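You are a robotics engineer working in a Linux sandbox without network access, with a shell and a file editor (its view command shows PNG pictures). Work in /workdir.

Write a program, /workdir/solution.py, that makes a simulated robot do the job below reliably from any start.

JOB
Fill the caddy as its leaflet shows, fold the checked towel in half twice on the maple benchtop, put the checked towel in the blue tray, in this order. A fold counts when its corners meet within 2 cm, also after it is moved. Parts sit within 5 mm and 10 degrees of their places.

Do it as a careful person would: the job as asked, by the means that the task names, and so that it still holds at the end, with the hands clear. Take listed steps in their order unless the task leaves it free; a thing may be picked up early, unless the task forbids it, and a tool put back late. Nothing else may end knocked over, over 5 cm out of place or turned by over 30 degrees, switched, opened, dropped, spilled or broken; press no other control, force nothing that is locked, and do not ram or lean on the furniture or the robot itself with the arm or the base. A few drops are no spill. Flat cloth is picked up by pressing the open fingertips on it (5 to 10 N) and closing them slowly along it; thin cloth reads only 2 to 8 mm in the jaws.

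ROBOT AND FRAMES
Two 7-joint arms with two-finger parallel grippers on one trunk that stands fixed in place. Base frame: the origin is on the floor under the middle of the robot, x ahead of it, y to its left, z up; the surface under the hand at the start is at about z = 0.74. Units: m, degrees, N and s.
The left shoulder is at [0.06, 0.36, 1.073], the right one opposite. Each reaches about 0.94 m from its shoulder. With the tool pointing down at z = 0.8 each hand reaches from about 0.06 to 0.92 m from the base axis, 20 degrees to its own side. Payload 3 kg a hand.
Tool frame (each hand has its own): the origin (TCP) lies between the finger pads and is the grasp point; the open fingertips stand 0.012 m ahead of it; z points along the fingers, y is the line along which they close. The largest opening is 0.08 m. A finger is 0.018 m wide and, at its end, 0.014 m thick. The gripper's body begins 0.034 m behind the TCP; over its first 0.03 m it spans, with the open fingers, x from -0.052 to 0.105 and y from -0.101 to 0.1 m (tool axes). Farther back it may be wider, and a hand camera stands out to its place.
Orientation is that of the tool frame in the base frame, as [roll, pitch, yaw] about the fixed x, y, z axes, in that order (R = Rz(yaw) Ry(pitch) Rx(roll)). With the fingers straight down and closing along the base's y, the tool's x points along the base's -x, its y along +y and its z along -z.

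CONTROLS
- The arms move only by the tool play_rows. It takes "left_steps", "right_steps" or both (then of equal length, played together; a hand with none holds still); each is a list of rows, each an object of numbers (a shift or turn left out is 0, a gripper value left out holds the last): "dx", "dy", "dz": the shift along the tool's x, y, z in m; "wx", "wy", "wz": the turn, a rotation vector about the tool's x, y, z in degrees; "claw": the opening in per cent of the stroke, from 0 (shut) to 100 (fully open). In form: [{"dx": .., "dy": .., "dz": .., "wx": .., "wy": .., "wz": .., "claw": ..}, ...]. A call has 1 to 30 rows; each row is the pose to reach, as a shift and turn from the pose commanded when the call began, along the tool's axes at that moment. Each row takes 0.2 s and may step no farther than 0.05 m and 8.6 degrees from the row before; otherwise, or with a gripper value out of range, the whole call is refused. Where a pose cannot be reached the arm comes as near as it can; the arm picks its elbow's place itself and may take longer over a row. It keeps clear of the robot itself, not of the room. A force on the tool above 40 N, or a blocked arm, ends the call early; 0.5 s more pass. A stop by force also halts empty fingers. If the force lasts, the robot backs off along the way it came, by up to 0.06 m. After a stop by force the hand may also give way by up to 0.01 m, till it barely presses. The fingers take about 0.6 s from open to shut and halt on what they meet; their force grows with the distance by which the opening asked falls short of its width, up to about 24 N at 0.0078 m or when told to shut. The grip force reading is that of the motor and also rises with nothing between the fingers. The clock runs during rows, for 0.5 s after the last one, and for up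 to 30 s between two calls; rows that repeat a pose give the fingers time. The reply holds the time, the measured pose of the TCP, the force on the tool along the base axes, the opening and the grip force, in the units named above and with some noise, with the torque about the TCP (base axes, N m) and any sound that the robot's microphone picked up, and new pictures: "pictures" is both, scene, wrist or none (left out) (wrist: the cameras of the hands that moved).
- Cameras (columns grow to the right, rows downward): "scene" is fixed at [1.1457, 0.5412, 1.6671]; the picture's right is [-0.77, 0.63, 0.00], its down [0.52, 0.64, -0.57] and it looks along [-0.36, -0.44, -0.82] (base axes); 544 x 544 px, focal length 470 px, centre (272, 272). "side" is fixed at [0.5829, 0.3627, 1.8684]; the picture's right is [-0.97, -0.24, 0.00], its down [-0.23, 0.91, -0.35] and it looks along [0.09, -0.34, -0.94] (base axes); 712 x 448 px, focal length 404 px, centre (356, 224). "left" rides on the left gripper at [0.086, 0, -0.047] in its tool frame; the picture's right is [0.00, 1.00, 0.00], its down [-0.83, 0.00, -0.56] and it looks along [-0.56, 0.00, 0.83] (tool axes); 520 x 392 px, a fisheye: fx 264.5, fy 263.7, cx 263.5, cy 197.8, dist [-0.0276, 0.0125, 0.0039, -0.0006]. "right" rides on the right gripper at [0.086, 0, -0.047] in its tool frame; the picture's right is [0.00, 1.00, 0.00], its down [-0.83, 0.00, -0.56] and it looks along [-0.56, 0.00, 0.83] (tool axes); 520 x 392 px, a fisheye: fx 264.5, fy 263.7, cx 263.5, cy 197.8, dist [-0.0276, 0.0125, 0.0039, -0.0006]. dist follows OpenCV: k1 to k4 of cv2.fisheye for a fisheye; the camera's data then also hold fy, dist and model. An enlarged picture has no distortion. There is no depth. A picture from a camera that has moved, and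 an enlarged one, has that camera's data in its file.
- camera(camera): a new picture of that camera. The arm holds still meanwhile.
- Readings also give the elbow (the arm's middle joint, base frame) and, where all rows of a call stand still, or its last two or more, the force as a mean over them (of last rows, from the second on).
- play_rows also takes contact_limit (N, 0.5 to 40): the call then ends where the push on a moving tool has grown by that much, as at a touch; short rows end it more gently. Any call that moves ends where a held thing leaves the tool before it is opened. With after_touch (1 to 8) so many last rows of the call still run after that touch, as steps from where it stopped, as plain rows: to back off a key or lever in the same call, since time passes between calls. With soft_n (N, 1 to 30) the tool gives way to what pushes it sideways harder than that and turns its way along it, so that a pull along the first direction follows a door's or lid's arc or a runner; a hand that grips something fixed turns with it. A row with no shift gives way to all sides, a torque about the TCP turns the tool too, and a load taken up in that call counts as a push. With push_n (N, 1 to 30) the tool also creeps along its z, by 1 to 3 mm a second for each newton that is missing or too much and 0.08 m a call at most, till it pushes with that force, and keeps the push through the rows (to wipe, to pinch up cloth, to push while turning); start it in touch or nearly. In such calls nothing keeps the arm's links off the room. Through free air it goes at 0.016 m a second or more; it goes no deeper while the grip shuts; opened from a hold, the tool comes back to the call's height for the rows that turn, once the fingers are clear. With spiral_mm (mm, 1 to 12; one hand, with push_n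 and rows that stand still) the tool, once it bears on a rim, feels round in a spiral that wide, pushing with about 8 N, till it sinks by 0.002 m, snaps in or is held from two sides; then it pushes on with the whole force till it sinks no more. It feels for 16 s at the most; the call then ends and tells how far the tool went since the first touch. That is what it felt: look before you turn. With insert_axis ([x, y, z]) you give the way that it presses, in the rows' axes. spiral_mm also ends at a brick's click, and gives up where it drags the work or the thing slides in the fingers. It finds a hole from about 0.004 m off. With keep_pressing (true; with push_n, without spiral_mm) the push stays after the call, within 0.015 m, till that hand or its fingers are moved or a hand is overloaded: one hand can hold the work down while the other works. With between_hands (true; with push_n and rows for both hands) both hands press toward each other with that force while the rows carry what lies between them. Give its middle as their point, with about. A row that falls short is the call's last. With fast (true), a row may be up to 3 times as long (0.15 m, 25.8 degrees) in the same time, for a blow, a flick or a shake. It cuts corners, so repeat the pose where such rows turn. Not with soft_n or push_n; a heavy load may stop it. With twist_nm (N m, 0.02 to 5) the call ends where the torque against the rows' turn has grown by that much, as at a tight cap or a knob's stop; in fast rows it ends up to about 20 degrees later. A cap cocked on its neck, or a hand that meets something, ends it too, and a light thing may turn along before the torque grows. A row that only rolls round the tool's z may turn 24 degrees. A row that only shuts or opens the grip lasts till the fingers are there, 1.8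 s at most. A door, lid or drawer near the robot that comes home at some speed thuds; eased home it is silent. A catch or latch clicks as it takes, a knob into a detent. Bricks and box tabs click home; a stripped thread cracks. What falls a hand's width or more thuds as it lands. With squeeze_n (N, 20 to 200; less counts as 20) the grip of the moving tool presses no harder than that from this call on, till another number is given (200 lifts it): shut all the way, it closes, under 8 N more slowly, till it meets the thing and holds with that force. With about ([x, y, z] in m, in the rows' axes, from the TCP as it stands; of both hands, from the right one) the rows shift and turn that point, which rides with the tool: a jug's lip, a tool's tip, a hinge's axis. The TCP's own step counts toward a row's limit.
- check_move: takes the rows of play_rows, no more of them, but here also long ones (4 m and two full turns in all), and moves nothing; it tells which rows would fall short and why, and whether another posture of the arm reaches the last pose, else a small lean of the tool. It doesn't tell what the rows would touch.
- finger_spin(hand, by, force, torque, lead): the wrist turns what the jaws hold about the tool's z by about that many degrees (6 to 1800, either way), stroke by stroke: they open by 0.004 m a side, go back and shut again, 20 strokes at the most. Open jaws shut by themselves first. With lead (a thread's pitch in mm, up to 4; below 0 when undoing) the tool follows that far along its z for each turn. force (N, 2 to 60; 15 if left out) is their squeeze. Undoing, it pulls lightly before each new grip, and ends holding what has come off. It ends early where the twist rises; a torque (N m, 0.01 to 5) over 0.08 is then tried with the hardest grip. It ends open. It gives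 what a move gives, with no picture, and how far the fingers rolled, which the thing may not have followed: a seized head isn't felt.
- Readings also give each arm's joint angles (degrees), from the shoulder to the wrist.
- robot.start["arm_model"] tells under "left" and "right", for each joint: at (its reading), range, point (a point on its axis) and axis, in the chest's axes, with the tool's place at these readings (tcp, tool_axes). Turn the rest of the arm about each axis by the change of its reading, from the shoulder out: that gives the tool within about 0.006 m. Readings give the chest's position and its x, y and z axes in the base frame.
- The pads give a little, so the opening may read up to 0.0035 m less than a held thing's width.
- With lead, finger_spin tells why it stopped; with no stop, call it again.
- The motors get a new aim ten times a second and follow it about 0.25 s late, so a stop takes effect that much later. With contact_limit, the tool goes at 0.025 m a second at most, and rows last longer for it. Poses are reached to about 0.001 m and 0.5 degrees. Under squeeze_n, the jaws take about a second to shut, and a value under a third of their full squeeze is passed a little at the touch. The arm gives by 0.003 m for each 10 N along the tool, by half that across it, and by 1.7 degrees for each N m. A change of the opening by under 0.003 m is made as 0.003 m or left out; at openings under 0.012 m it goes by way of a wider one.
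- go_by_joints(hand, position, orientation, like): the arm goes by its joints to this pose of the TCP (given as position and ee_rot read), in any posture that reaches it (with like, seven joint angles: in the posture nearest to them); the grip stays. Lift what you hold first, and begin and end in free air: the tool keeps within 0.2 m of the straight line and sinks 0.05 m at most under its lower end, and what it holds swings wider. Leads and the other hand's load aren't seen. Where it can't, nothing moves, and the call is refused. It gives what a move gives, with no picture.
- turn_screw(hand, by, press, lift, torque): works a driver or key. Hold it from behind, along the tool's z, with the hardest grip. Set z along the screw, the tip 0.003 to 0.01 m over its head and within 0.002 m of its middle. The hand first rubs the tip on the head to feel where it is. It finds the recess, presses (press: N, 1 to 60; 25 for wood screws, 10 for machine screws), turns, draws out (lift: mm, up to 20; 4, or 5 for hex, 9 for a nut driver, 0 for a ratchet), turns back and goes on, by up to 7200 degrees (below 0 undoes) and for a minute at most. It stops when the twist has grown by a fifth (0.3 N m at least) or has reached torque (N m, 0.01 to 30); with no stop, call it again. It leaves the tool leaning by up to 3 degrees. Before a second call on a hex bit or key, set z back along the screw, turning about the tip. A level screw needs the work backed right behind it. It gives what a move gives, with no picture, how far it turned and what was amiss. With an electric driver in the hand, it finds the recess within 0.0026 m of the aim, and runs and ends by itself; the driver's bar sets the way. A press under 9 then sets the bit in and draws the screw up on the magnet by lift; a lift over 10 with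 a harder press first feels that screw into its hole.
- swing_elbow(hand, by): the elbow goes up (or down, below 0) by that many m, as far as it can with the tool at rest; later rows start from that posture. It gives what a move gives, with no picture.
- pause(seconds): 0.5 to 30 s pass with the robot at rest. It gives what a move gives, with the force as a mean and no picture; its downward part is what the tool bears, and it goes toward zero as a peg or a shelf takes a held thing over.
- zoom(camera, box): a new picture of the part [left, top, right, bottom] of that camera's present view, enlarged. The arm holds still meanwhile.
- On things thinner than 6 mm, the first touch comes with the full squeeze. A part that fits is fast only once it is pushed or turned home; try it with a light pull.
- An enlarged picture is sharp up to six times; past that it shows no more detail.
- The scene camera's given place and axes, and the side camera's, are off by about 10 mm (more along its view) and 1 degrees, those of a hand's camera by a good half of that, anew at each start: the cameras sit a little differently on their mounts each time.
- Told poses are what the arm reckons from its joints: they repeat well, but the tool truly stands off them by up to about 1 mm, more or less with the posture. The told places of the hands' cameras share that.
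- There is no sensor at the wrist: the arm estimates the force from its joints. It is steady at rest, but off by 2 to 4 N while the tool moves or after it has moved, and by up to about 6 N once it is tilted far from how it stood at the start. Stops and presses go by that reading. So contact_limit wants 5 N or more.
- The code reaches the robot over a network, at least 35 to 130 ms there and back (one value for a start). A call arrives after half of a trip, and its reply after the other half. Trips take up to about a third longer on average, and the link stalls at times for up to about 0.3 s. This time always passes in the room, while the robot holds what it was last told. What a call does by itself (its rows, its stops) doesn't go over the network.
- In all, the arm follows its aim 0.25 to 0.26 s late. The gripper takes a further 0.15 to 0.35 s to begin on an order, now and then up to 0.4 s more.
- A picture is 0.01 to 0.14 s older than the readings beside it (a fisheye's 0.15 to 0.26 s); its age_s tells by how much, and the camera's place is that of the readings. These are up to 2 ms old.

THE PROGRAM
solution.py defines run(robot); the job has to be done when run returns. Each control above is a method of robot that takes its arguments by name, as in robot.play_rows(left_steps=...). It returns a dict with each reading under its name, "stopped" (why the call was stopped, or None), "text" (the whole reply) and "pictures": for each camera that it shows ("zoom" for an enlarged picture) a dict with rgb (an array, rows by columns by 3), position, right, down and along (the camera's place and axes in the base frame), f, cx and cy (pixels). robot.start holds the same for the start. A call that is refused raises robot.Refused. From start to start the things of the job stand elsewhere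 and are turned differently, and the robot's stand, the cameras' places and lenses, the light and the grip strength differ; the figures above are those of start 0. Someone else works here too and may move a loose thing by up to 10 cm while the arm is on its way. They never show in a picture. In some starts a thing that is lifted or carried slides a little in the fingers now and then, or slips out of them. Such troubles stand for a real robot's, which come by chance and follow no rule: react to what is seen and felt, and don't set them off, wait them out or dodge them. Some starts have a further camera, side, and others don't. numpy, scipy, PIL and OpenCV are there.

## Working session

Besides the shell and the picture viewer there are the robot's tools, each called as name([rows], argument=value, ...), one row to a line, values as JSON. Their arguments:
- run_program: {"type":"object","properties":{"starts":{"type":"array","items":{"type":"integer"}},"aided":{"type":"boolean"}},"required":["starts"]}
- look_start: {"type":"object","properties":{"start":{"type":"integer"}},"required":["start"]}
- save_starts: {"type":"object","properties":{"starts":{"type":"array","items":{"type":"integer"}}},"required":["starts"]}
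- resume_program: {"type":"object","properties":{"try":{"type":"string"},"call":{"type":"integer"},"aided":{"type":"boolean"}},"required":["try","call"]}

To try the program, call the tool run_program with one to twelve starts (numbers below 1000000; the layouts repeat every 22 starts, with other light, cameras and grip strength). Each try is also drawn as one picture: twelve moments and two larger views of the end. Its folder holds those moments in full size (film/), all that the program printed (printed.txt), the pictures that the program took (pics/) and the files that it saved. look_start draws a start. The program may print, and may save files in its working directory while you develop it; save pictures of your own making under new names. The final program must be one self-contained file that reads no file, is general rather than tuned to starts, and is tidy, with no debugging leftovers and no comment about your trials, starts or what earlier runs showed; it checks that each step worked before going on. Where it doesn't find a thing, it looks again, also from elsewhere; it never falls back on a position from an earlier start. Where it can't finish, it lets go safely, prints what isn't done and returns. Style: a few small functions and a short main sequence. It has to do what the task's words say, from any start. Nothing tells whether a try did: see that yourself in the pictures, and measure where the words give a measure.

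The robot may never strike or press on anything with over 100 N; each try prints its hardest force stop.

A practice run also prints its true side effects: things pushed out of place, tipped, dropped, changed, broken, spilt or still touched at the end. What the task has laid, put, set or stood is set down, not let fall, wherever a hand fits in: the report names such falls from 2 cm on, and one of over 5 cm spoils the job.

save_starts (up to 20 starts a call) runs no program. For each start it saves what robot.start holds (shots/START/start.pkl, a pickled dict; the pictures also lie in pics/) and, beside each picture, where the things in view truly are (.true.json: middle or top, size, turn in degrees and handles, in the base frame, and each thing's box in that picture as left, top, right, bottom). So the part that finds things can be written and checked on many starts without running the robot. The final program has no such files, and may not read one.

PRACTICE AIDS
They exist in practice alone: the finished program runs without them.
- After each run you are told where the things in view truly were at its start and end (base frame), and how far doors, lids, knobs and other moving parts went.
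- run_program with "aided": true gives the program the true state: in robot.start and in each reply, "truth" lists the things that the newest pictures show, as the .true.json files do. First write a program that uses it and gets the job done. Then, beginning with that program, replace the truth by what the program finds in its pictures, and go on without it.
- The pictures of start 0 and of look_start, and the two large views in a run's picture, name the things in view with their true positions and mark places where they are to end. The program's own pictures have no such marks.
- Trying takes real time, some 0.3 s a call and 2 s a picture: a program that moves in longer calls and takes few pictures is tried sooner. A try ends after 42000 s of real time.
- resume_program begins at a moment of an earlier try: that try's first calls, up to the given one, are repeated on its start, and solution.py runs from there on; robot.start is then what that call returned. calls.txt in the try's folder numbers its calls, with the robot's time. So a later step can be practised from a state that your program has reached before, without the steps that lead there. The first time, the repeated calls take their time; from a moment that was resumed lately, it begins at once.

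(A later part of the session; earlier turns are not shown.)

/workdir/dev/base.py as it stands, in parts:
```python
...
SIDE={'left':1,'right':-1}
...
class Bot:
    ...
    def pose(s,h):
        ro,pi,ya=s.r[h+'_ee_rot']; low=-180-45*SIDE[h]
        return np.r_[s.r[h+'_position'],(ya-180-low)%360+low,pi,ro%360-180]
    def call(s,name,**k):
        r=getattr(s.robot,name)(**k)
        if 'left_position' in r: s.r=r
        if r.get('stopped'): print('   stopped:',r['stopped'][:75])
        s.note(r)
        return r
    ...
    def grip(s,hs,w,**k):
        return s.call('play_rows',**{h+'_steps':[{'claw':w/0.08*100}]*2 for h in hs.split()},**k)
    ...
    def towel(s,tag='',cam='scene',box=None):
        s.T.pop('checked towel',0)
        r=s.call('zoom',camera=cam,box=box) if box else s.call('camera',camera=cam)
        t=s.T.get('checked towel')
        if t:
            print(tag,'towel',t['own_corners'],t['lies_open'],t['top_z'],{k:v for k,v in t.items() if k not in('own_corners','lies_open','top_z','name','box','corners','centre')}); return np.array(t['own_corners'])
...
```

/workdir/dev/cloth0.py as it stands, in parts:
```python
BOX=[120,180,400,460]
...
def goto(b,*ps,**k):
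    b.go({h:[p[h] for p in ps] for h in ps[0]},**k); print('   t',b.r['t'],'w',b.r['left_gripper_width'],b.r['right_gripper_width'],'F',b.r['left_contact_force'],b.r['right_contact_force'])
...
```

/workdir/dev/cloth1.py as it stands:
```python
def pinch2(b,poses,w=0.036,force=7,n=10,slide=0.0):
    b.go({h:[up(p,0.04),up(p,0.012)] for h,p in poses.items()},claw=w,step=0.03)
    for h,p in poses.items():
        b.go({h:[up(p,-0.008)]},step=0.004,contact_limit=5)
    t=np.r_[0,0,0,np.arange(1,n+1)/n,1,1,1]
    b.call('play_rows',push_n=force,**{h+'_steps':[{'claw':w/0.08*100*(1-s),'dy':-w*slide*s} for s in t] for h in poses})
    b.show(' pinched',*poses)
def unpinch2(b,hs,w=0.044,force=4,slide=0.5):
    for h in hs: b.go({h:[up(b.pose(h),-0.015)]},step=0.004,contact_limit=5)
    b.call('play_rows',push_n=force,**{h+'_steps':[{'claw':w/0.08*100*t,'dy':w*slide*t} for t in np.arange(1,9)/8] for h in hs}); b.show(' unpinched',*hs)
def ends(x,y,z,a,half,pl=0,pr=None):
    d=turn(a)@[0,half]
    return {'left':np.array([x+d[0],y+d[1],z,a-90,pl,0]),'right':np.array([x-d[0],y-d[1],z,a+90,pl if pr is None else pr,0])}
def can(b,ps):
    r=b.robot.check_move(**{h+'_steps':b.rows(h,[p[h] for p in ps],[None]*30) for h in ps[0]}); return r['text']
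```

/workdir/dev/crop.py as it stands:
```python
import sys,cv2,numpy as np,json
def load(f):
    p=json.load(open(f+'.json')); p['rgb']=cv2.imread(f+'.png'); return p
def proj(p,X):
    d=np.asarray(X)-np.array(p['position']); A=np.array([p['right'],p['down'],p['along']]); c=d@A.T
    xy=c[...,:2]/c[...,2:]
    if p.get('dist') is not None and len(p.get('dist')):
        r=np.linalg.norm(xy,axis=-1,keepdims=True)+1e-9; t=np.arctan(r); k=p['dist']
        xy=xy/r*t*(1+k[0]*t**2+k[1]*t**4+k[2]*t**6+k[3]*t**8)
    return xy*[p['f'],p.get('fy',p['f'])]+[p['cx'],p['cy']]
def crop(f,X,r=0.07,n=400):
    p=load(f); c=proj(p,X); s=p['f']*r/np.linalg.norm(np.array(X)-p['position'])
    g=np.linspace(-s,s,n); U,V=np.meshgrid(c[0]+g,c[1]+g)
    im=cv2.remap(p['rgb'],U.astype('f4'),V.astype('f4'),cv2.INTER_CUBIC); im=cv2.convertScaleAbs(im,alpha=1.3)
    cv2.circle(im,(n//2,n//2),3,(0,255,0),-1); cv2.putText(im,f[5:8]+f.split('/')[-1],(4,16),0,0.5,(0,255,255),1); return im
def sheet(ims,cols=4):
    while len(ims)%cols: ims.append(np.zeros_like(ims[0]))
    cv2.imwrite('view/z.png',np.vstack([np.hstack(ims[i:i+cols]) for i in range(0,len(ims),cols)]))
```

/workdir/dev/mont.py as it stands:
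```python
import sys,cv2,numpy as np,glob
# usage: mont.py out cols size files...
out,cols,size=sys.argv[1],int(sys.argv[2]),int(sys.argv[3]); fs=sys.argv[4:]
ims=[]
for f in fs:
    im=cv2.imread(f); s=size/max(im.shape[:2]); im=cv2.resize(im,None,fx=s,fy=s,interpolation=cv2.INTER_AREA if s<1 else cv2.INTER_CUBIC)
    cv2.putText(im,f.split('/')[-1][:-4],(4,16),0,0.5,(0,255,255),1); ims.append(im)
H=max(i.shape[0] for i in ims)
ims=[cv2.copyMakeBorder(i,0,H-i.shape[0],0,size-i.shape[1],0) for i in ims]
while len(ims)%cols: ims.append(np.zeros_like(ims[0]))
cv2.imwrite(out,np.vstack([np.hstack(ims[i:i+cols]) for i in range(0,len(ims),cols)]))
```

```bash
cd /workdir; python -c "
import json,glob
for s in range(26):
    for c in ('scene','left','right'):
        T=json.load(open(f'shots/{s}/pics/000_{c}.true.json'))['things']
        b=[t for t in T if t['name']=='maple benchtop']
        if b: print(s,b[0]['top'],b[0]['size'],b[0]['yaw'],[t['own_corners'] for t in T if 'towel' in t['name']]); break
" | cut -c1-170; tail -36 runs/024_start0/calls.txt | cut -c1-110
```

```text
0 [0.93, 0.0, 0.74] [1.38, 0.78] -90.0 [[[0.588, 0.21, 0.744], [0.809, 0.107, 0.763], [0.916, -0.11, 0.741], [0.9, 0.207, 0.741]]]
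1 [0.93, 0.0, 0.74] [1.38, 0.78] -90.0 [[[0.588, 0.21, 0.744], [0.809, 0.107, 0.763], [0.916, -0.11, 0.741], [0.9, 0.207, 0.741]]]
2 [0.93, 0.0, 0.74] [1.38, 0.78] -90.0 [[[0.588, 0.21, 0.744], [0.809, 0.107, 0.763], [0.916, -0.11, 0.741], [0.9, 0.207, 0.741]]]
3 [0.93, 0.0, 0.74] [1.38, 0.78] -90.0 [[[0.588, 0.21, 0.744], [0.809, 0.107, 0.763], [0.916, -0.11, 0.741], [0.9, 0.207, 0.741]]]
4 [0.93, 0.0, 0.74] [1.38, 0.78] -90.0 [[[0.588, 0.21, 0.744], [0.809, 0.107, 0.763], [0.916, -0.11, 0.741], [0.9, 0.207, 0.741]]]
5 [0.93, 0.0, 0.74] [1.38, 0.78] -90.0 [[[0.588, 0.21, 0.744], [0.809, 0.107, 0.763], [0.916, -0.11, 0.741], [0.9, 0.208, 0.741]]]
6 [0.93, 0.0, 0.74] [1.38, 0.78] -90.0 [[[0.588, 0.21, 0.744], [0.809, 0.107, 0.763], [0.916, -0.11, 0.741], [0.9, 0.207, 0.741]]]
7 [0.93, 0.0, 0.74] [1.38, 0.78] -90.0 [[[0.588, 0.21, 0.744], [0.809, 0.107, 0.763], [0.916, -0.11, 0.741], [0.9, 0.207, 0.741]]]
8 [0.93, 0.0, 0.74] [1.38, 0.78] -90.0 [[[0.588, 0.21, 0.744], [0.809, 0.107, 0.763], [0.916, -0.11, 0.741], [0.9, 0.207, 0.741]]]
9 [0.93, 0.0, 0.74] [1.38, 0.78] -90.0 [[[0.588, 0.21, 0.744], [0.809, 0.107, 0.763], [0.916, -0.11, 0.741], [0.9, 0.207, 0.741]]]
10 [0.93, 0.0, 0.74] [1.38, 0.78] -90.0 [[[0.588, 0.21, 0.744], [0.809, 0.107, 0.763], [0.916, -0.11, 0.741], [0.9, 0.207, 0.741]]]
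11 [0.93, 0.0, 0.74] [1.38, 0.78] -90.0 [[[0.588, 0.21, 0.744], [0.809, 0.107, 0.763], [0.916, -0.11, 0.741], [0.9, 0.207, 0.741]]]
12 [0.93, 0.0, 0.74] [1.38, 0.78] -90.0 [[[0.588, 0.21, 0.744], [0.809, 0.107, 0.763], [0.916, -0.11, 0.741], [0.9, 0.207, 0.741]]]
13 [0.93, 0.0, 0.74] [1.38, 0.78] -90.0 [[[0.588, 0.21, 0.744], [0.809, 0.107, 0.763], [0.916, -0.11, 0.741], [0.9, 0.207, 0.741]]]
14 [0.93, 0.0, 0.74] [1.38, 0.78] -90.0 [[[0.588, 0.21, 0.744], [0.809, 0.107, 0.763], [0.916, -0.11, 0.741], [0.9, 0.207, 0.741]]]
15 [0.93, 0.0, 0.74] [1.38, 0.78] -90.0 [[[0.588, 0.21, 0.744], [0.809, 0.107, 0.763], [0.916, -0.11, 0.741], [0.9, 0.207, 0.741]]]
16 [0.93, 0.0, 0.74] [1.38, 0.78] -90.0 [[[0.588, 0.21, 0.744], [0.809, 0.107, 0.763], [0.916, -0.11, 0.741], [0.9, 0.208, 0.741]]]
17 [0.93, 0.0, 0.74] [1.38, 0.78] -90.0 [[[0.588, 0.21, 0.744], [0.809, 0.107, 0.763], [0.916, -0.11, 0.741], [0.9, 0.207, 0.741]]]
18 [0.93, 0.0, 0.74] [1.38, 0.78] -90.0 [[[0.588, 0.21, 0.744], [0.809, 0.107, 0.763], [0.916, -0.11, 0.741], [0.9, 0.207, 0.741]]]
19 [0.93, 0.0, 0.74] [1.38, 0.78] -90.0 [[[0.588, 0.21, 0.744], [0.809, 0.107, 0.763], [0.916, -0.11, 0.741], [0.9, 0.207, 0.741]]]
20 [0.93, 0.0, 0.74] [1.38, 0.78] -90.0 [[[0.588, 0.21, 0.744], [0.809, 0.107, 0.763], [0.916, -0.11, 0.741], [0.9, 0.208, 0.741]]]
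21 [0.93, 0.0, 0.74] [1.38, 0.78] -90.0 [[[0.588, 0.21, 0.744], [0.809, 0.107, 0.763], [0.916, -0.11, 0.741], [0.9, 0.207, 0.741]]]
22 [0.93, 0.0, 0.74] [1.38, 0.78] -90.0 [[[0.588, 0.21, 0.744], [0.809, 0.107, 0.763], [0.916, -0.11, 0.741], [0.9, 0.208, 0.741]]]
23 [0.93, 0.0, 0.74] [1.38, 0.78] -90.0 [[[0.588, 0.21, 0.744], [0.809, 0.107, 0.763], [0.916, -0.11, 0.741], [0.9, 0.208, 0.741]]]
24 [0.93, 0.0, 0.74] [1.38, 0.78] -90.0 [[[0.588, 0.21, 0.744], [0.809, 0.107, 0.763], [0.916, -0.11, 0.741], [0.9, 0.207, 0.741]]]
25 [0.93, 0.0, 0.74] [1.38, 0.78] -90.0 [[[0.588, 0.21, 0.744], [0.809, 0.107, 0.763], [0.916, -0.11, 0.741], [0.9, 0.207, 0.741]]]
118 182.2 s play_rows
119 183.6 s play_rows
120 184.8 s pause
121 185.5 s play_rows
122 186.3 s play_rows
123 187.6 s play_rows
124 188.7 s pause
125 189.5 s play_rows
126 189.6 s zoom
127 194.6 s play_rows
128 196.9 s play_rows
129 198.7 s play_rows
130 198.8 s zoom
131 204.4 s play_rows
132 209.2 s play_rows
133 209.2 s zoom
134 209.3 s camera
135 209.4 s camera
136 210.4 s play_rows
137 210.5 s zoom
138 210.6 s camera
139 210.6 s camera
140 215.7 s play_rows
141 215.8 s zoom
142 215.9 s camera
143 215.9 s camera
144 218.2 s play_rows
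145 218.2 s zoom
146 218.3 s camera
147 218.4 s camera
148 219.8 s play_rows
149 219.9 s zoom
150 221.5 s play_rows
151 221.6 s zoom
152 221.8 s camera
153 221.9 s camera
```

```bash
cd /workdir; python dev/mont.py view/m.png 3 520 runs/024_start0/pics/17{3_right,4_left}.png runs/024_start0/pics/172_zoom.png runs/024_start0/pics/18{4_right,5_left,3_zoom}.png
```

```text
(no output)
```

View /workdir/view/m.png

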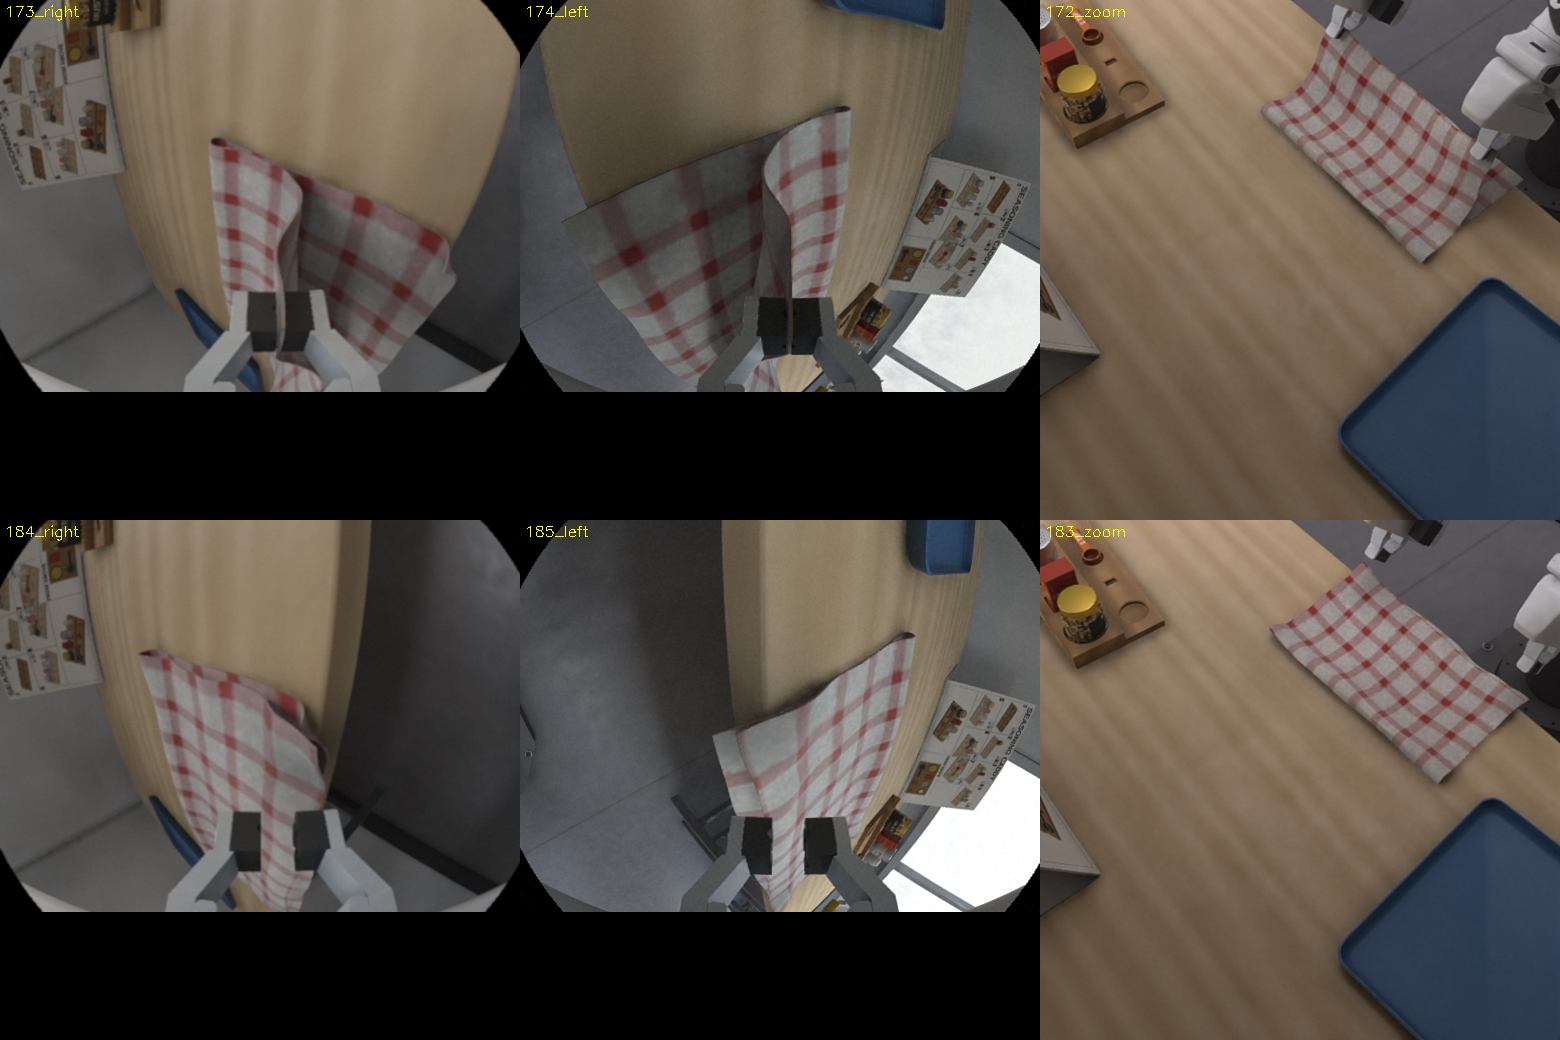

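```bash
cd /workdir
cat > dev/e20.py <<'E'
def face(h,x,y,z,tilt): return np.array([x,y,z,-90*SIDE[h],0,-tilt*SIDE[h]])
def run(robot):
    b=Bot(robot); t0=time.time(); S=0.016
    Y={h:b.pose(h)[1] for h in SIDE}; K={'left':2,'right':1}
    P=lambda x,z,t:{h:face(h,x,Y[h],z,t) for h in SIDE}
    goto(b,P(0.53,0.80,60),P(0.55,0.95,20),P(0.48,1.12,0),P(0.48,0.93,0),step=0.03)
    goto(b,P(0.62,0.90,0),P(0.78,0.86,5),{'left':face('left',0.832,Y['left'],0.84,15),'right':face('right',0.820,Y['right'],0.84,15)},step=0.02)
    c=b.towel('3','scene',BOX)
    Y={h:c[K[h],1]-S*SIDE[h] for h in SIDE}; m=np.mean(list(Y.values())); Y={h:m+SIDE[h]*0.1365 for h in SIDE}
    goto(b,P(0.77,0.885,5),P(0.68,0.915,0),step=0.02)
    c=b.towel('peak','scene',BOX); b.call('camera',camera='right');b.call('camera',camera='left')
    goto(b,P(0.62,0.86,25),P(0.565,0.805,50),step=0.015)
    c=b.towel('4','scene',BOX); b.call('camera',camera='right');b.call('camera',camera='left')
    G={h:face(h,c[K[h],0]+0.008+0.006,Y[h],0.770,65) for h in SIDE}; print(G)
    goto(b,G,step=0.01)
    b.towel('5','scene',BOX); b.call('camera',camera='right');b.call('camera',camera='left')
    b.grip('left right',0.012)
    b.towel('5','scene',BOX)
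    goto(b,{h:b.pose(h)+[-0.035,0,0.01,0,0,0] for h in SIDE},step=0.008)
    b.towel('6','scene',BOX); b.call('camera',camera='right');b.call('camera',camera='left')
    print(time.time()-t0,b.r['t'])
E
cat dev/base.py dev/cloth0.py dev/cloth1.py dev/e20.py > solution.py
```

```text
(no output)
```

resume_program(try="024_start0", call=130, aided=true)

```text
start 0: the program ran to its end; ended at 222 s after 21 calls; force stops 0; side effects: none; picture: runs/025_start0/film.png
truly, at the start (base frame, m): seasoning caddy middle [0.854, -0.351, 0.753], turned -96.0 degrees; wholegrain mustard pot middle [0.711, -0.284, 0.778], turned -96.0 degrees; cayenne tin middle [0.701, -0.11, 0.779], turned -48.0 degrees; cornstarch shaker middle [0.715, -0.362, 0.783], turned -67.0 degrees; small salt shaker middle [0.79, -0.112, 0.774], turned -52.0 degrees; tablespoon scoop middle [0.592, -0.322, 0.75], turned -74.0 degrees; teaspoon scoop middle [0.576, -0.168, 0.748], turned -74.0 degrees; checked towel middle [0.767, 0.066, 0.745], its own corners [[0.588, 0.21, 0.744], [0.809, 0.107, 0.763], [0.916, -0.11, 0.741], [0.9, 0.207, 0.741]], 65% lying open; maple benchtop top [0.93, 0.0, 0.74], turned -90.0 degrees; linen tray top [0.786, 0.396, 0.744], turned -85.0 degrees; blue tray middle [0.786, 0.396, 0.75], turned -85.0 degrees
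truly, at the end (base frame, m): seasoning caddy middle [0.854, -0.351, 0.753], turned -96.0 degrees; wholegrain mustard pot middle [0.891, -0.264, 0.784], turned -88.0 degrees; cayenne tin middle [0.887, -0.328, 0.785], turned -95.0 degrees; cornstarch shaker middle [0.882, -0.389, 0.789], turned -65.0 degrees; small salt shaker middle [0.875, -0.454, 0.78], turned -45.0 degrees; tablespoon scoop middle [0.542, -0.371, 0.75], turned -48.0 degrees; teaspoon scoop middle [0.81, -0.409, 0.754], turned -95.0 degrees; checked towel middle [0.599, 0.059, 0.741], its own corners [[0.519, -0.104, 0.746], [0.516, -0.097, 0.746], [0.516, 0.204, 0.696], [0.516, 0.208, 0.741]], 49% lying open; maple benchtop top [0.93, 0.0, 0.74], turned -90.0 degrees; linen tray top [0.786, 0.396, 0.744], turned -85.0 degrees; blue tray middle [0.786, 0.396, 0.75], turned -85.0 degrees
   t 204.4 w 0.002 0.002 F [0.9, -0.2, -0.3] [-0.1, -1.0, -1.2]
   t 209.1 w 0.002 0.002 F [0.9, 0.7, -1.5] [-1.3, 0.3, -0.5]
3 towel [[0.817, -0.125, 0.846], [0.508, -0.098, 0.729], [0.508, 0.206, 0.731], [0.829, 0.179, 0.846]] 0.85 0.846 {}
   t 211.9 w 0.002 0.002 F [1.2, 0.5, 0.1] [-1.0, 2.3, -0.5]
peak towel [[0.68, -0.097, 0.923], [0.517, -0.097, 0.747], [0.511, 0.204, 0.705], [0.68, 0.206, 0.923]] 0.53 0.923 {}
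   t 216.3 w 0.002 0.002 F [1.7, 0.9, -3.0] [1.0, -0.1, -0.2]
4 towel [[0.559, -0.097, 0.81], [0.517, -0.097, 0.747], [0.511, 0.204, 0.704], [0.559, 0.206, 0.811]] 0.51 0.811 {}
{'left': array([  0.525 ,   0.1905,   0.77  , -90.    ,   0.    , -65.    ]), 'right': array([ 5.31e-01, -8.25e-02,  7.70e-01,  9.00e+01,  0.00e+00,  6.50e+01])}
   t 218.4 w 0.002 0.002 F [1.9, -1.1, -2.2] [0.5, -0.8, 3.0]
5 towel [[0.524, -0.097, 0.773], [0.517, -0.097, 0.746], [0.518, 0.204, 0.695], [0.517, 0.206, 0.773]] 0.49 0.773 {}
5 towel [[0.522, -0.099, 0.769], [0.517, -0.097, 0.746], [0.517, 0.204, 0.695], [0.519, 0.204, 0.766]] 0.49 0.771 {}
   t 221.6 w 0.0119 0.0119 F [1.8, -1.3, -2.9] [-0.3, 1.4, 2.9]
6 towel [[0.519, -0.104, 0.746], [0.516, -0.097, 0.746], [0.516, 0.204, 0.696], [0.516, 0.208, 0.741]] 0.49 0.756 {}
130.24143743515015 221.6
```

```bash
cd /workdir; ls runs/022_start0/pics runs/017_start0/pics | grep png | tr '\n' ' '; grep towel runs/0{10,12,13,17,18,20,21,22}_start0/printed.txt | cut -c1-170
```

```text
107_scene.png 109_zoom.png 116_right.png 118_zoom.png 125_zoom.png 126_left.png 129_zoom.png 132_zoom.png 134_zoom.png 137_zoom.png 144_zoom.png 145_zoom.png 107_scene.png 109_zoom.png 116_right.png 118_zoom.png 125_zoom.png 126_left.png 129_zoom.png 132_zoom.png 134_zoom.png 137_zoom.png 144_zoom.png 145_zoom.png runs/010_start0/printed.txt:1 towel [[0.609, 0.219, 0.743], [0.808, 0.117, 0.755], [0.909, -0.115, 0.741], [0.892, 0.193, 0.741]] 0.67 0.763 {}
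runs/010_start0/printed.txt:2 towel [[0.575, 0.079, 0.882], [0.804, 0.03, 0.748], [0.907, -0.11, 0.741], [0.849, 0.157, 0.867]] 0.49 0.901 {}
runs/010_start0/printed.txt:3 towel [[0.636, -0.099, 1.104], [0.657, -0.125, 0.814], [0.649, 0.172, 0.788], [0.643, 0.178, 1.108]] 0.14 1.145 {}
runs/010_start0/printed.txt:3 towel [[0.636, -0.098, 1.104], [0.654, -0.126, 0.815], [0.674, 0.174, 0.788], [0.643, 0.178, 1.108]] 0.14 1.145 {}
runs/010_start0/printed.txt:3 towel [[0.636, -0.098, 1.104], [0.654, -0.126, 0.815], [0.672, 0.174, 0.788], [0.643, 0.178, 1.108]] 0.14 1.145 {}
runs/012_start0/printed.txt:0 towel [[0.899, -0.096, 1.078], [0.9, -0.124, 0.804], [0.972, 0.168, 0.775], [0.902, 0.172, 1.085]] 0.18 1.116 {}
runs/012_start0/printed.txt:1 towel [[0.824, -0.098, 1.001], [0.858, -0.114, 0.741], [0.939, 0.169, 0.741], [0.828, 0.173, 1.006]] 0.3 1.042 {}
runs/012_start0/printed.txt:2 towel [[0.556, -0.105, 0.741], [0.859, -0.116, 0.741], [0.915, 0.174, 0.741], [0.56, 0.183, 0.741]] 0.94 0.77 {}
runs/012_start0/printed.txt:5 towel [[0.513, -0.113, 0.742], [0.858, -0.118, 0.741], [0.915, 0.174, 0.741], [0.543, 0.198, 0.741]] 0.98 0.752 {}
runs/012_start0/printed.txt:5 towel [[0.513, -0.113, 0.742], [0.858, -0.118, 0.741], [0.915, 0.174, 0.741], [0.543, 0.198, 0.741]] 0.98 0.752 {}
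runs/013_start0/printed.txt:1 towel [[0.529, -0.113, 0.743], [0.853, -0.119, 0.741], [0.901, 0.177, 0.741], [0.56, 0.199, 0.741]] 0.92 0.765 {}
runs/013_start0/printed.txt:2 towel [[0.479, -0.121, 0.774], [0.486, -0.098, 0.793], [0.502, 0.202, 0.774], [0.478, 0.191, 0.779]] 0.09 0.964 {}
runs/013_start0/printed.txt:3 towel [[0.57, -0.122, 0.745], [0.59, -0.103, 0.743], [0.568, 0.199, 0.742], [0.57, 0.19, 0.744]] 0.5 0.768 {}
runs/013_start0/printed.txt:5 towel [[0.571, -0.122, 0.745], [0.591, -0.103, 0.743], [0.572, 0.2, 0.742], [0.573, 0.19, 0.744]] 0.53 0.754 {}
runs/013_start0/printed.txt:5 towel [[0.571, -0.122, 0.745], [0.591, -0.103, 0.743], [0.572, 0.2, 0.742], [0.573, 0.19, 0.744]] 0.53 0.754 {}
runs/017_start0/printed.txt:0 towel [[0.588, 0.21, 0.744], [0.809, 0.107, 0.763], [0.916, -0.11, 0.741], [0.9, 0.207, 0.741]] 0.65 0.763 {}
runs/017_start0/printed.txt:1 towel [[0.529, 0.077, 0.762], [0.788, 0.111, 0.769], [0.918, -0.111, 0.741], [0.794, 0.241, 0.741]] 0.59 0.785 {}
runs/017_start0/printed.txt:1 towel [[0.53, 0.078, 0.762], [0.786, 0.12, 0.762], [0.931, -0.092, 0.741], [0.803, 0.228, 0.741]] 0.58 0.786 {}
runs/017_start0/printed.txt:3 towel [[0.676, -0.11, 1.114], [0.687, -0.091, 0.799], [0.702, 0.209, 0.793], [0.67, 0.195, 1.117]] 0.15 1.139 {}
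runs/017_start0/printed.txt:0 towel [[0.954, -0.102, 1.111], [0.933, -0.098, 0.798], [0.961, 0.205, 0.783], [0.938, 0.191, 1.102]] 0.14 1.133 {}
runs/017_start0/printed.txt:1 towel [[0.847, -0.106, 1.02], [0.91, -0.107, 0.741], [0.929, 0.203, 0.741], [0.836, 0.193, 1.022]] 0.27 1.049 {}
runs/017_start0/printed.txt:2 towel [[0.563, -0.114, 0.741], [0.904, -0.098, 0.741], [0.9, 0.219, 0.741], [0.554, 0.195, 0.741]] 0.95 0.763 {}
runs/017_start0/printed.txt:5 towel [[0.546, -0.114, 0.741], [0.897, -0.099, 0.741], [0.9, 0.218, 0.741], [0.535, 0.197, 0.741]] 0.98 0.755 {}
runs/017_start0/printed.txt:5 towel [[0.546, -0.114, 0.741], [0.897, -0.099, 0.741], [0.9, 0.218, 0.741], [0.535, 0.197, 0.741]] 0.98 0.755 {}
runs/018_start0/printed.txt:0 towel [[0.546, -0.114, 0.741], [0.897, -0.099, 0.741], [0.9, 0.218, 0.741], [0.535, 0.197, 0.741]] 0.98 0.755 {}
runs/018_start0/printed.txt:1 towel [[0.546, -0.11, 0.741], [0.883, -0.1, 0.741], [0.887, 0.217, 0.741], [0.548, 0.202, 0.741]] 0.92 0.763 {}
runs/018_start0/printed.txt:2 towel [[0.473, -0.139, 0.777], [0.48, -0.123, 0.775], [0.485, 0.192, 0.789], [0.483, 0.172, 0.791]] 0.12 0.964 {}
runs/018_start0/printed.txt:5 towel [[0.57, -0.141, 0.741], [0.568, -0.127, 0.741], [0.57, 0.189, 0.741], [0.572, 0.172, 0.744]] 0.51 0.759 {}
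runs/018_start0/printed.txt:5 towel [[0.57, -0.141, 0.741], [0.568, -0.127, 0.741], [0.57, 0.189, 0.741], [0.572, 0.172, 0.744]] 0.51 0.759 {}
runs/020_start0/printed.txt:1 towel [[0.548, -0.111, 0.741], [0.55, -0.097, 0.741], [0.556, 0.171, 0.742], [0.554, 0.136, 0.743]] 0.47 0.766 {}
runs/020_start0/printed.txt:2 towel [[0.538, -0.099, 0.741], [0.541, -0.085, 0.741], [0.55, 0.163, 0.742], [0.548, 0.123, 0.743]] 0.46 0.796 {}
runs/020_start0/printed.txt:3 towel [[0.547, -0.123, 0.741], [0.549, -0.109, 0.741], [0.564, 0.191, 0.743], [0.556, 0.146, 0.743]] 0.5 0.76 {}
runs/020_start0/printed.txt:1 towel [[0.536, -0.097, 0.742], [0.543, -0.094, 0.741], [0.551, 0.17, 0.743], [0.548, 0.116, 0.743]] 0.46 0.772 {}
runs/020_start0/printed.txt:2 towel [[0.528, -0.075, 0.741], [0.537, -0.075, 0.741], [0.548, 0.167, 0.742], [0.543, 0.109, 0.742]] 0.44 0.803 {}
runs/020_start0/printed.txt:3 towel [[0.533, -0.1, 0.741], [0.542, -0.099, 0.741], [0.565, 0.205, 0.743], [0.55, 0.148, 0.743]] 0.5 0.765 {}
runs/020_start0/printed.txt:1 towel [[0.526, -0.076, 0.741], [0.538, -0.087, 0.742], [0.555, 0.187, 0.742], [0.545, 0.125, 0.742]] 0.46 0.775 {}
runs/020_start0/printed.txt:2 towel [[0.52, -0.059, 0.739], [0.537, -0.078, 0.742], [0.553, 0.181, 0.742], [0.542, 0.118, 0.742]] 0.44 0.811 {}
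runs/020_start0/printed.txt:3 towel [[0.532, -0.1, 0.741], [0.547, -0.108, 0.742], [0.563, 0.204, 0.743], [0.547, 0.144, 0.743]] 0.5 0.762 {}
runs/020_start0/printed.txt:1 towel [[0.525, -0.078, 0.74], [0.542, -0.094, 0.742], [0.546, 0.169, 0.743], [0.54, 0.103, 0.742]] 0.46 0.773 {}
runs/020_start0/printed.txt:2 towel [[0.516, -0.058, 0.739], [0.536, -0.08, 0.742], [0.545, 0.17, 0.743], [0.538, 0.106, 0.742]] 0.44 0.815 {}
runs/020_start0/printed.txt:3 towel [[0.523, -0.09, 0.74], [0.54, -0.096, 0.742], [0.568, 0.212, 0.743], [0.55, 0.154, 0.742]] 0.5 0.765 {}
runs/021_start0/printed.txt:1 towel [[0.7, -0.122, 0.873], [0.508, -0.11, 0.645], [0.517, 0.2, 0.637], [0.693, 0.185, 0.878]] 0.52 0.898 {}
runs/021_start0/printed.txt:2 towel [[0.605, -0.123, 0.802], [0.512, -0.106, 0.633], [0.525, 0.198, 0.63], [0.601, 0.186, 0.804]] 0.4 0.828 {}
runs/021_start0/printed.txt:3 towel [[0.552, -0.103, 0.747], [0.508, -0.109, 0.635], [0.52, 0.192, 0.608], [0.566, 0.2, 0.748]] 0.38 0.773 {}
runs/021_start0/printed.txt:4 towel [[0.557, -0.107, 0.742], [0.506, -0.109, 0.635], [0.518, 0.192, 0.609], [0.557, 0.2, 0.742]] 0.38 0.761 {}
runs/021_start0/printed.txt:5 towel [[0.557, -0.106, 0.742], [0.5, -0.111, 0.637], [0.527, 0.183, 0.595], [0.521, 0.2, 0.741]] 0.36 0.763 {}
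runs/021_start0/printed.txt:6 towel [[0.546, -0.109, 0.747], [0.503, -0.12, 0.635], [0.523, 0.177, 0.584], [0.516, 0.2, 0.741]] 0.35 0.762 {}
runs/021_start0/printed.txt:6 towel [[0.546, -0.109, 0.747], [0.503, -0.12, 0.635], [0.523, 0.177, 0.584], [0.516, 0.2, 0.741]] 0.35 0.762 {}
runs/022_start0/printed.txt:0 towel [[0.588, 0.21, 0.744], [0.809, 0.107, 0.763], [0.916, -0.11, 0.741], [0.9, 0.207, 0.741]] 0.65 0.763 {}
runs/022_start0/printed.txt:1 towel [[0.53, 0.122, 0.768], [0.775, 0.124, 0.743], [0.923, -0.102, 0.741], [0.798, 0.253, 0.741]] 0.64 0.787 {}
runs/022_start0/printed.txt:1 towel [[0.53, 0.122, 0.768], [0.772, 0.125, 0.747], [0.932, -0.087, 0.741], [0.801, 0.239, 0.747]] 0.61 0.787 {}
runs/022_start0/printed.txt:3 towel [[0.655, -0.12, 1.124], [0.684, -0.093, 0.798], [0.686, 0.201, 0.801], [0.665, 0.178, 1.125]] 0.11 1.145 {}
runs/022_start0/printed.txt:0 towel [[0.922, -0.111, 1.082], [0.937, -0.081, 0.792], [0.935, 0.184, 0.779], [0.919, 0.174, 1.092]] 0.13 1.124 {}
runs/022_start0/printed.txt:1 towel [[0.813, -0.12, 1.018], [0.894, -0.099, 0.741], [0.919, 0.195, 0.741], [0.815, 0.176, 1.026]] 0.26 1.049 {}
runs/022_start0/printed.txt:2 towel [[0.533, -0.118, 0.753], [0.872, -0.102, 0.741], [0.891, 0.199, 0.741], [0.533, 0.168, 0.757]] 0.93 0.778 {}
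runs/022_start0/printed.txt:5 towel [[0.513, -0.126, 0.737], [0.869, -0.102, 0.741], [0.889, 0.198, 0.741], [0.513, 0.179, 0.734]] 1.0 0.748 {}
runs/022_start0/printed.txt:5 towel [[0.513, -0.126, 0.737], [0.869, -0.102, 0.741], [0.889, 0.198, 0.741], [0.513, 0.179, 0.734]] 1.0 0.748 {}
```

```bash
cd /workdir; cat > dev/ortho.py <<'E'
import sys; sys.path.insert(0,'dev')
from crop import *
def ortho(f,x=(0.48,0.95),y=(-0.18,0.26),z=0.742,res=0.0006):
    p=load(f); X,Y=np.meshgrid(np.arange(x[1],x[0],-res),np.arange(y[1],y[0],-res),indexing='ij')
    uv=proj(p,np.stack([X,Y,X*0+z],-1)).astype('f4')
    return cv2.remap(p['rgb'],uv[...,0],uv[...,1],cv2.INTER_CUBIC)
if __name__=='__main__':
    sheet([cv2.convertScaleAbs(ortho(f),alpha=1.3) for f in sys.argv[1:]],2)
E
python dev/ortho.py runs/022_start0/pics/144_zoom runs/017_start0/pics/144_zoom
```

```text
(no output)
```

View /workdir/view/z.png

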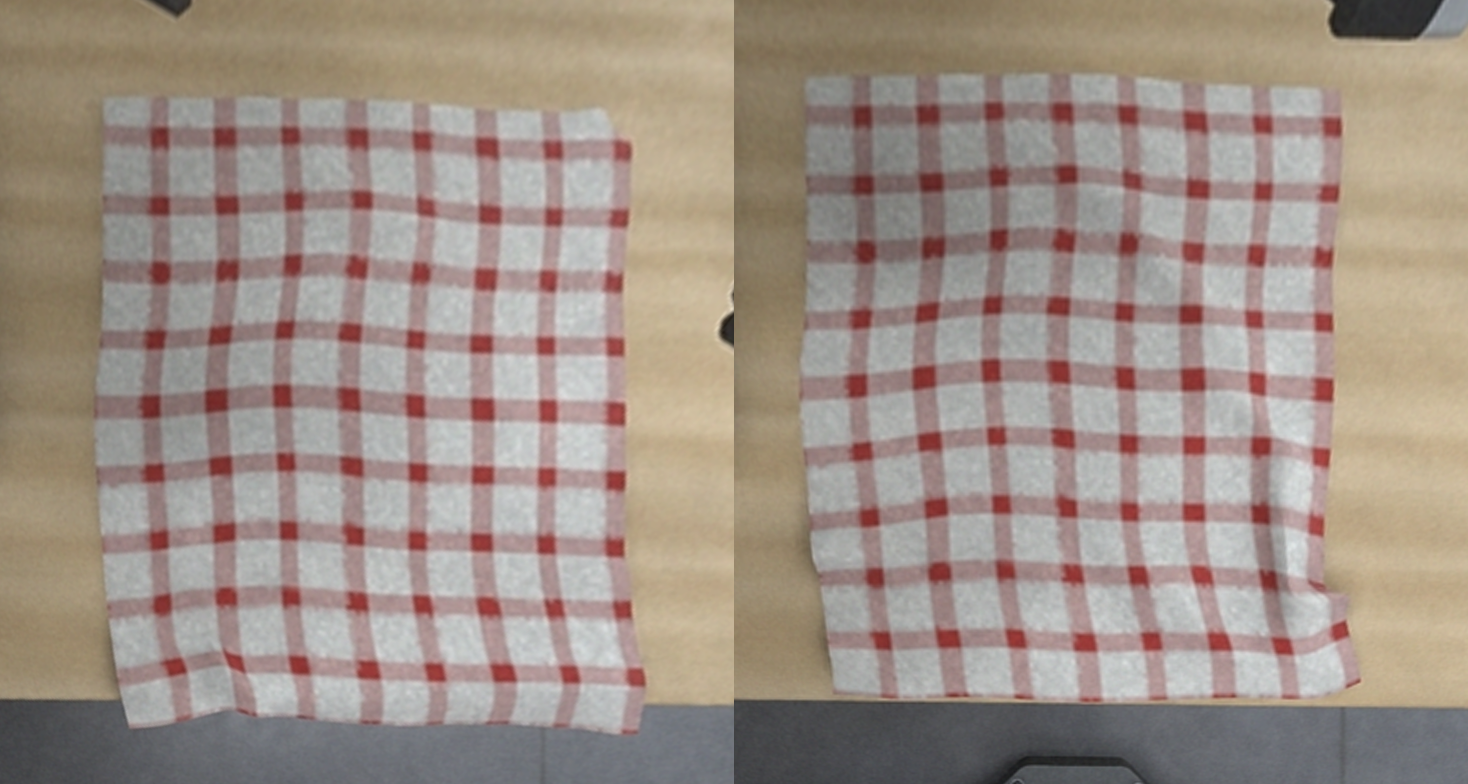

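```bash
cd /workdir; python - <<'E'
import sys; sys.path.insert(0,'dev')
from crop import *
r='runs/022_start0/pics/'; q='runs/017_start0/pics/'
L=[(r+'109_zoom',(0.809,0.107,0.763)),(r+'118_zoom',(0.775,0.124,0.743)),(r+'125_zoom',(0.772,0.125,0.747)),(r+'129_zoom',(0.684,-0.093,0.798)),(r+'132_zoom',(0.937,-0.081,0.792)),(r+'134_zoom',(0.894,-0.099,0.741)),
(q+'109_zoom',(0.809,0.107,0.763)),(q+'118_zoom',(0.788,0.111,0.769)),(q+'125_zoom',(0.786,0.12,0.762)),(q+'129_zoom',(0.687,-0.091,0.799)),(q+'132_zoom',(0.933,-0.098,0.798)),(q+'134_zoom',(0.91,-0.107,0.741))]
sheet([crop(f,X,0.09,300) for f,X in L],6)
E
```

```text
(no output)
```

View /workdir/view/z.png

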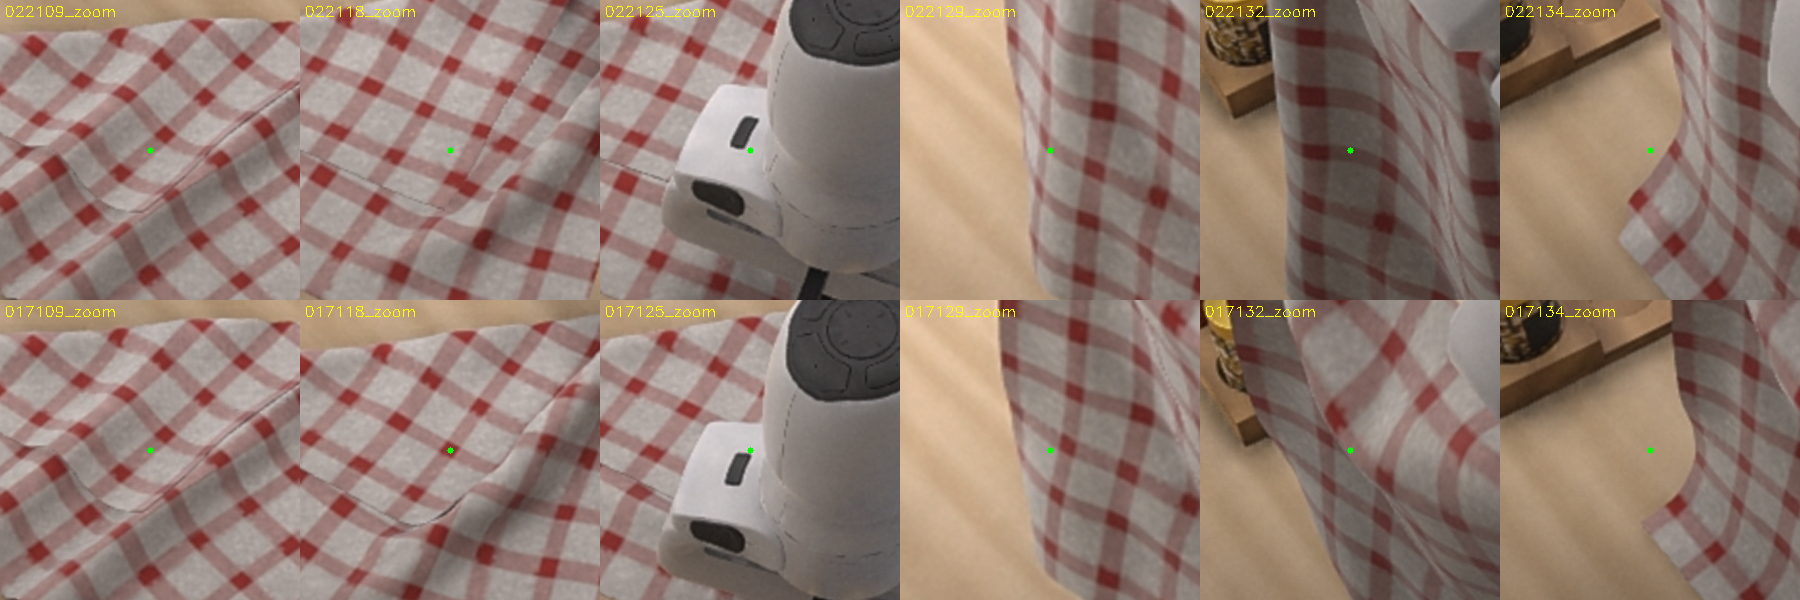

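```bash
cd /workdir; python dev/mont.py view/m.png 2 700 runs/022_start0/pics/1{29,32}_zoom.png runs/017_start0/pics/1{29,32}_zoom.png
```

```text
(no output)
```

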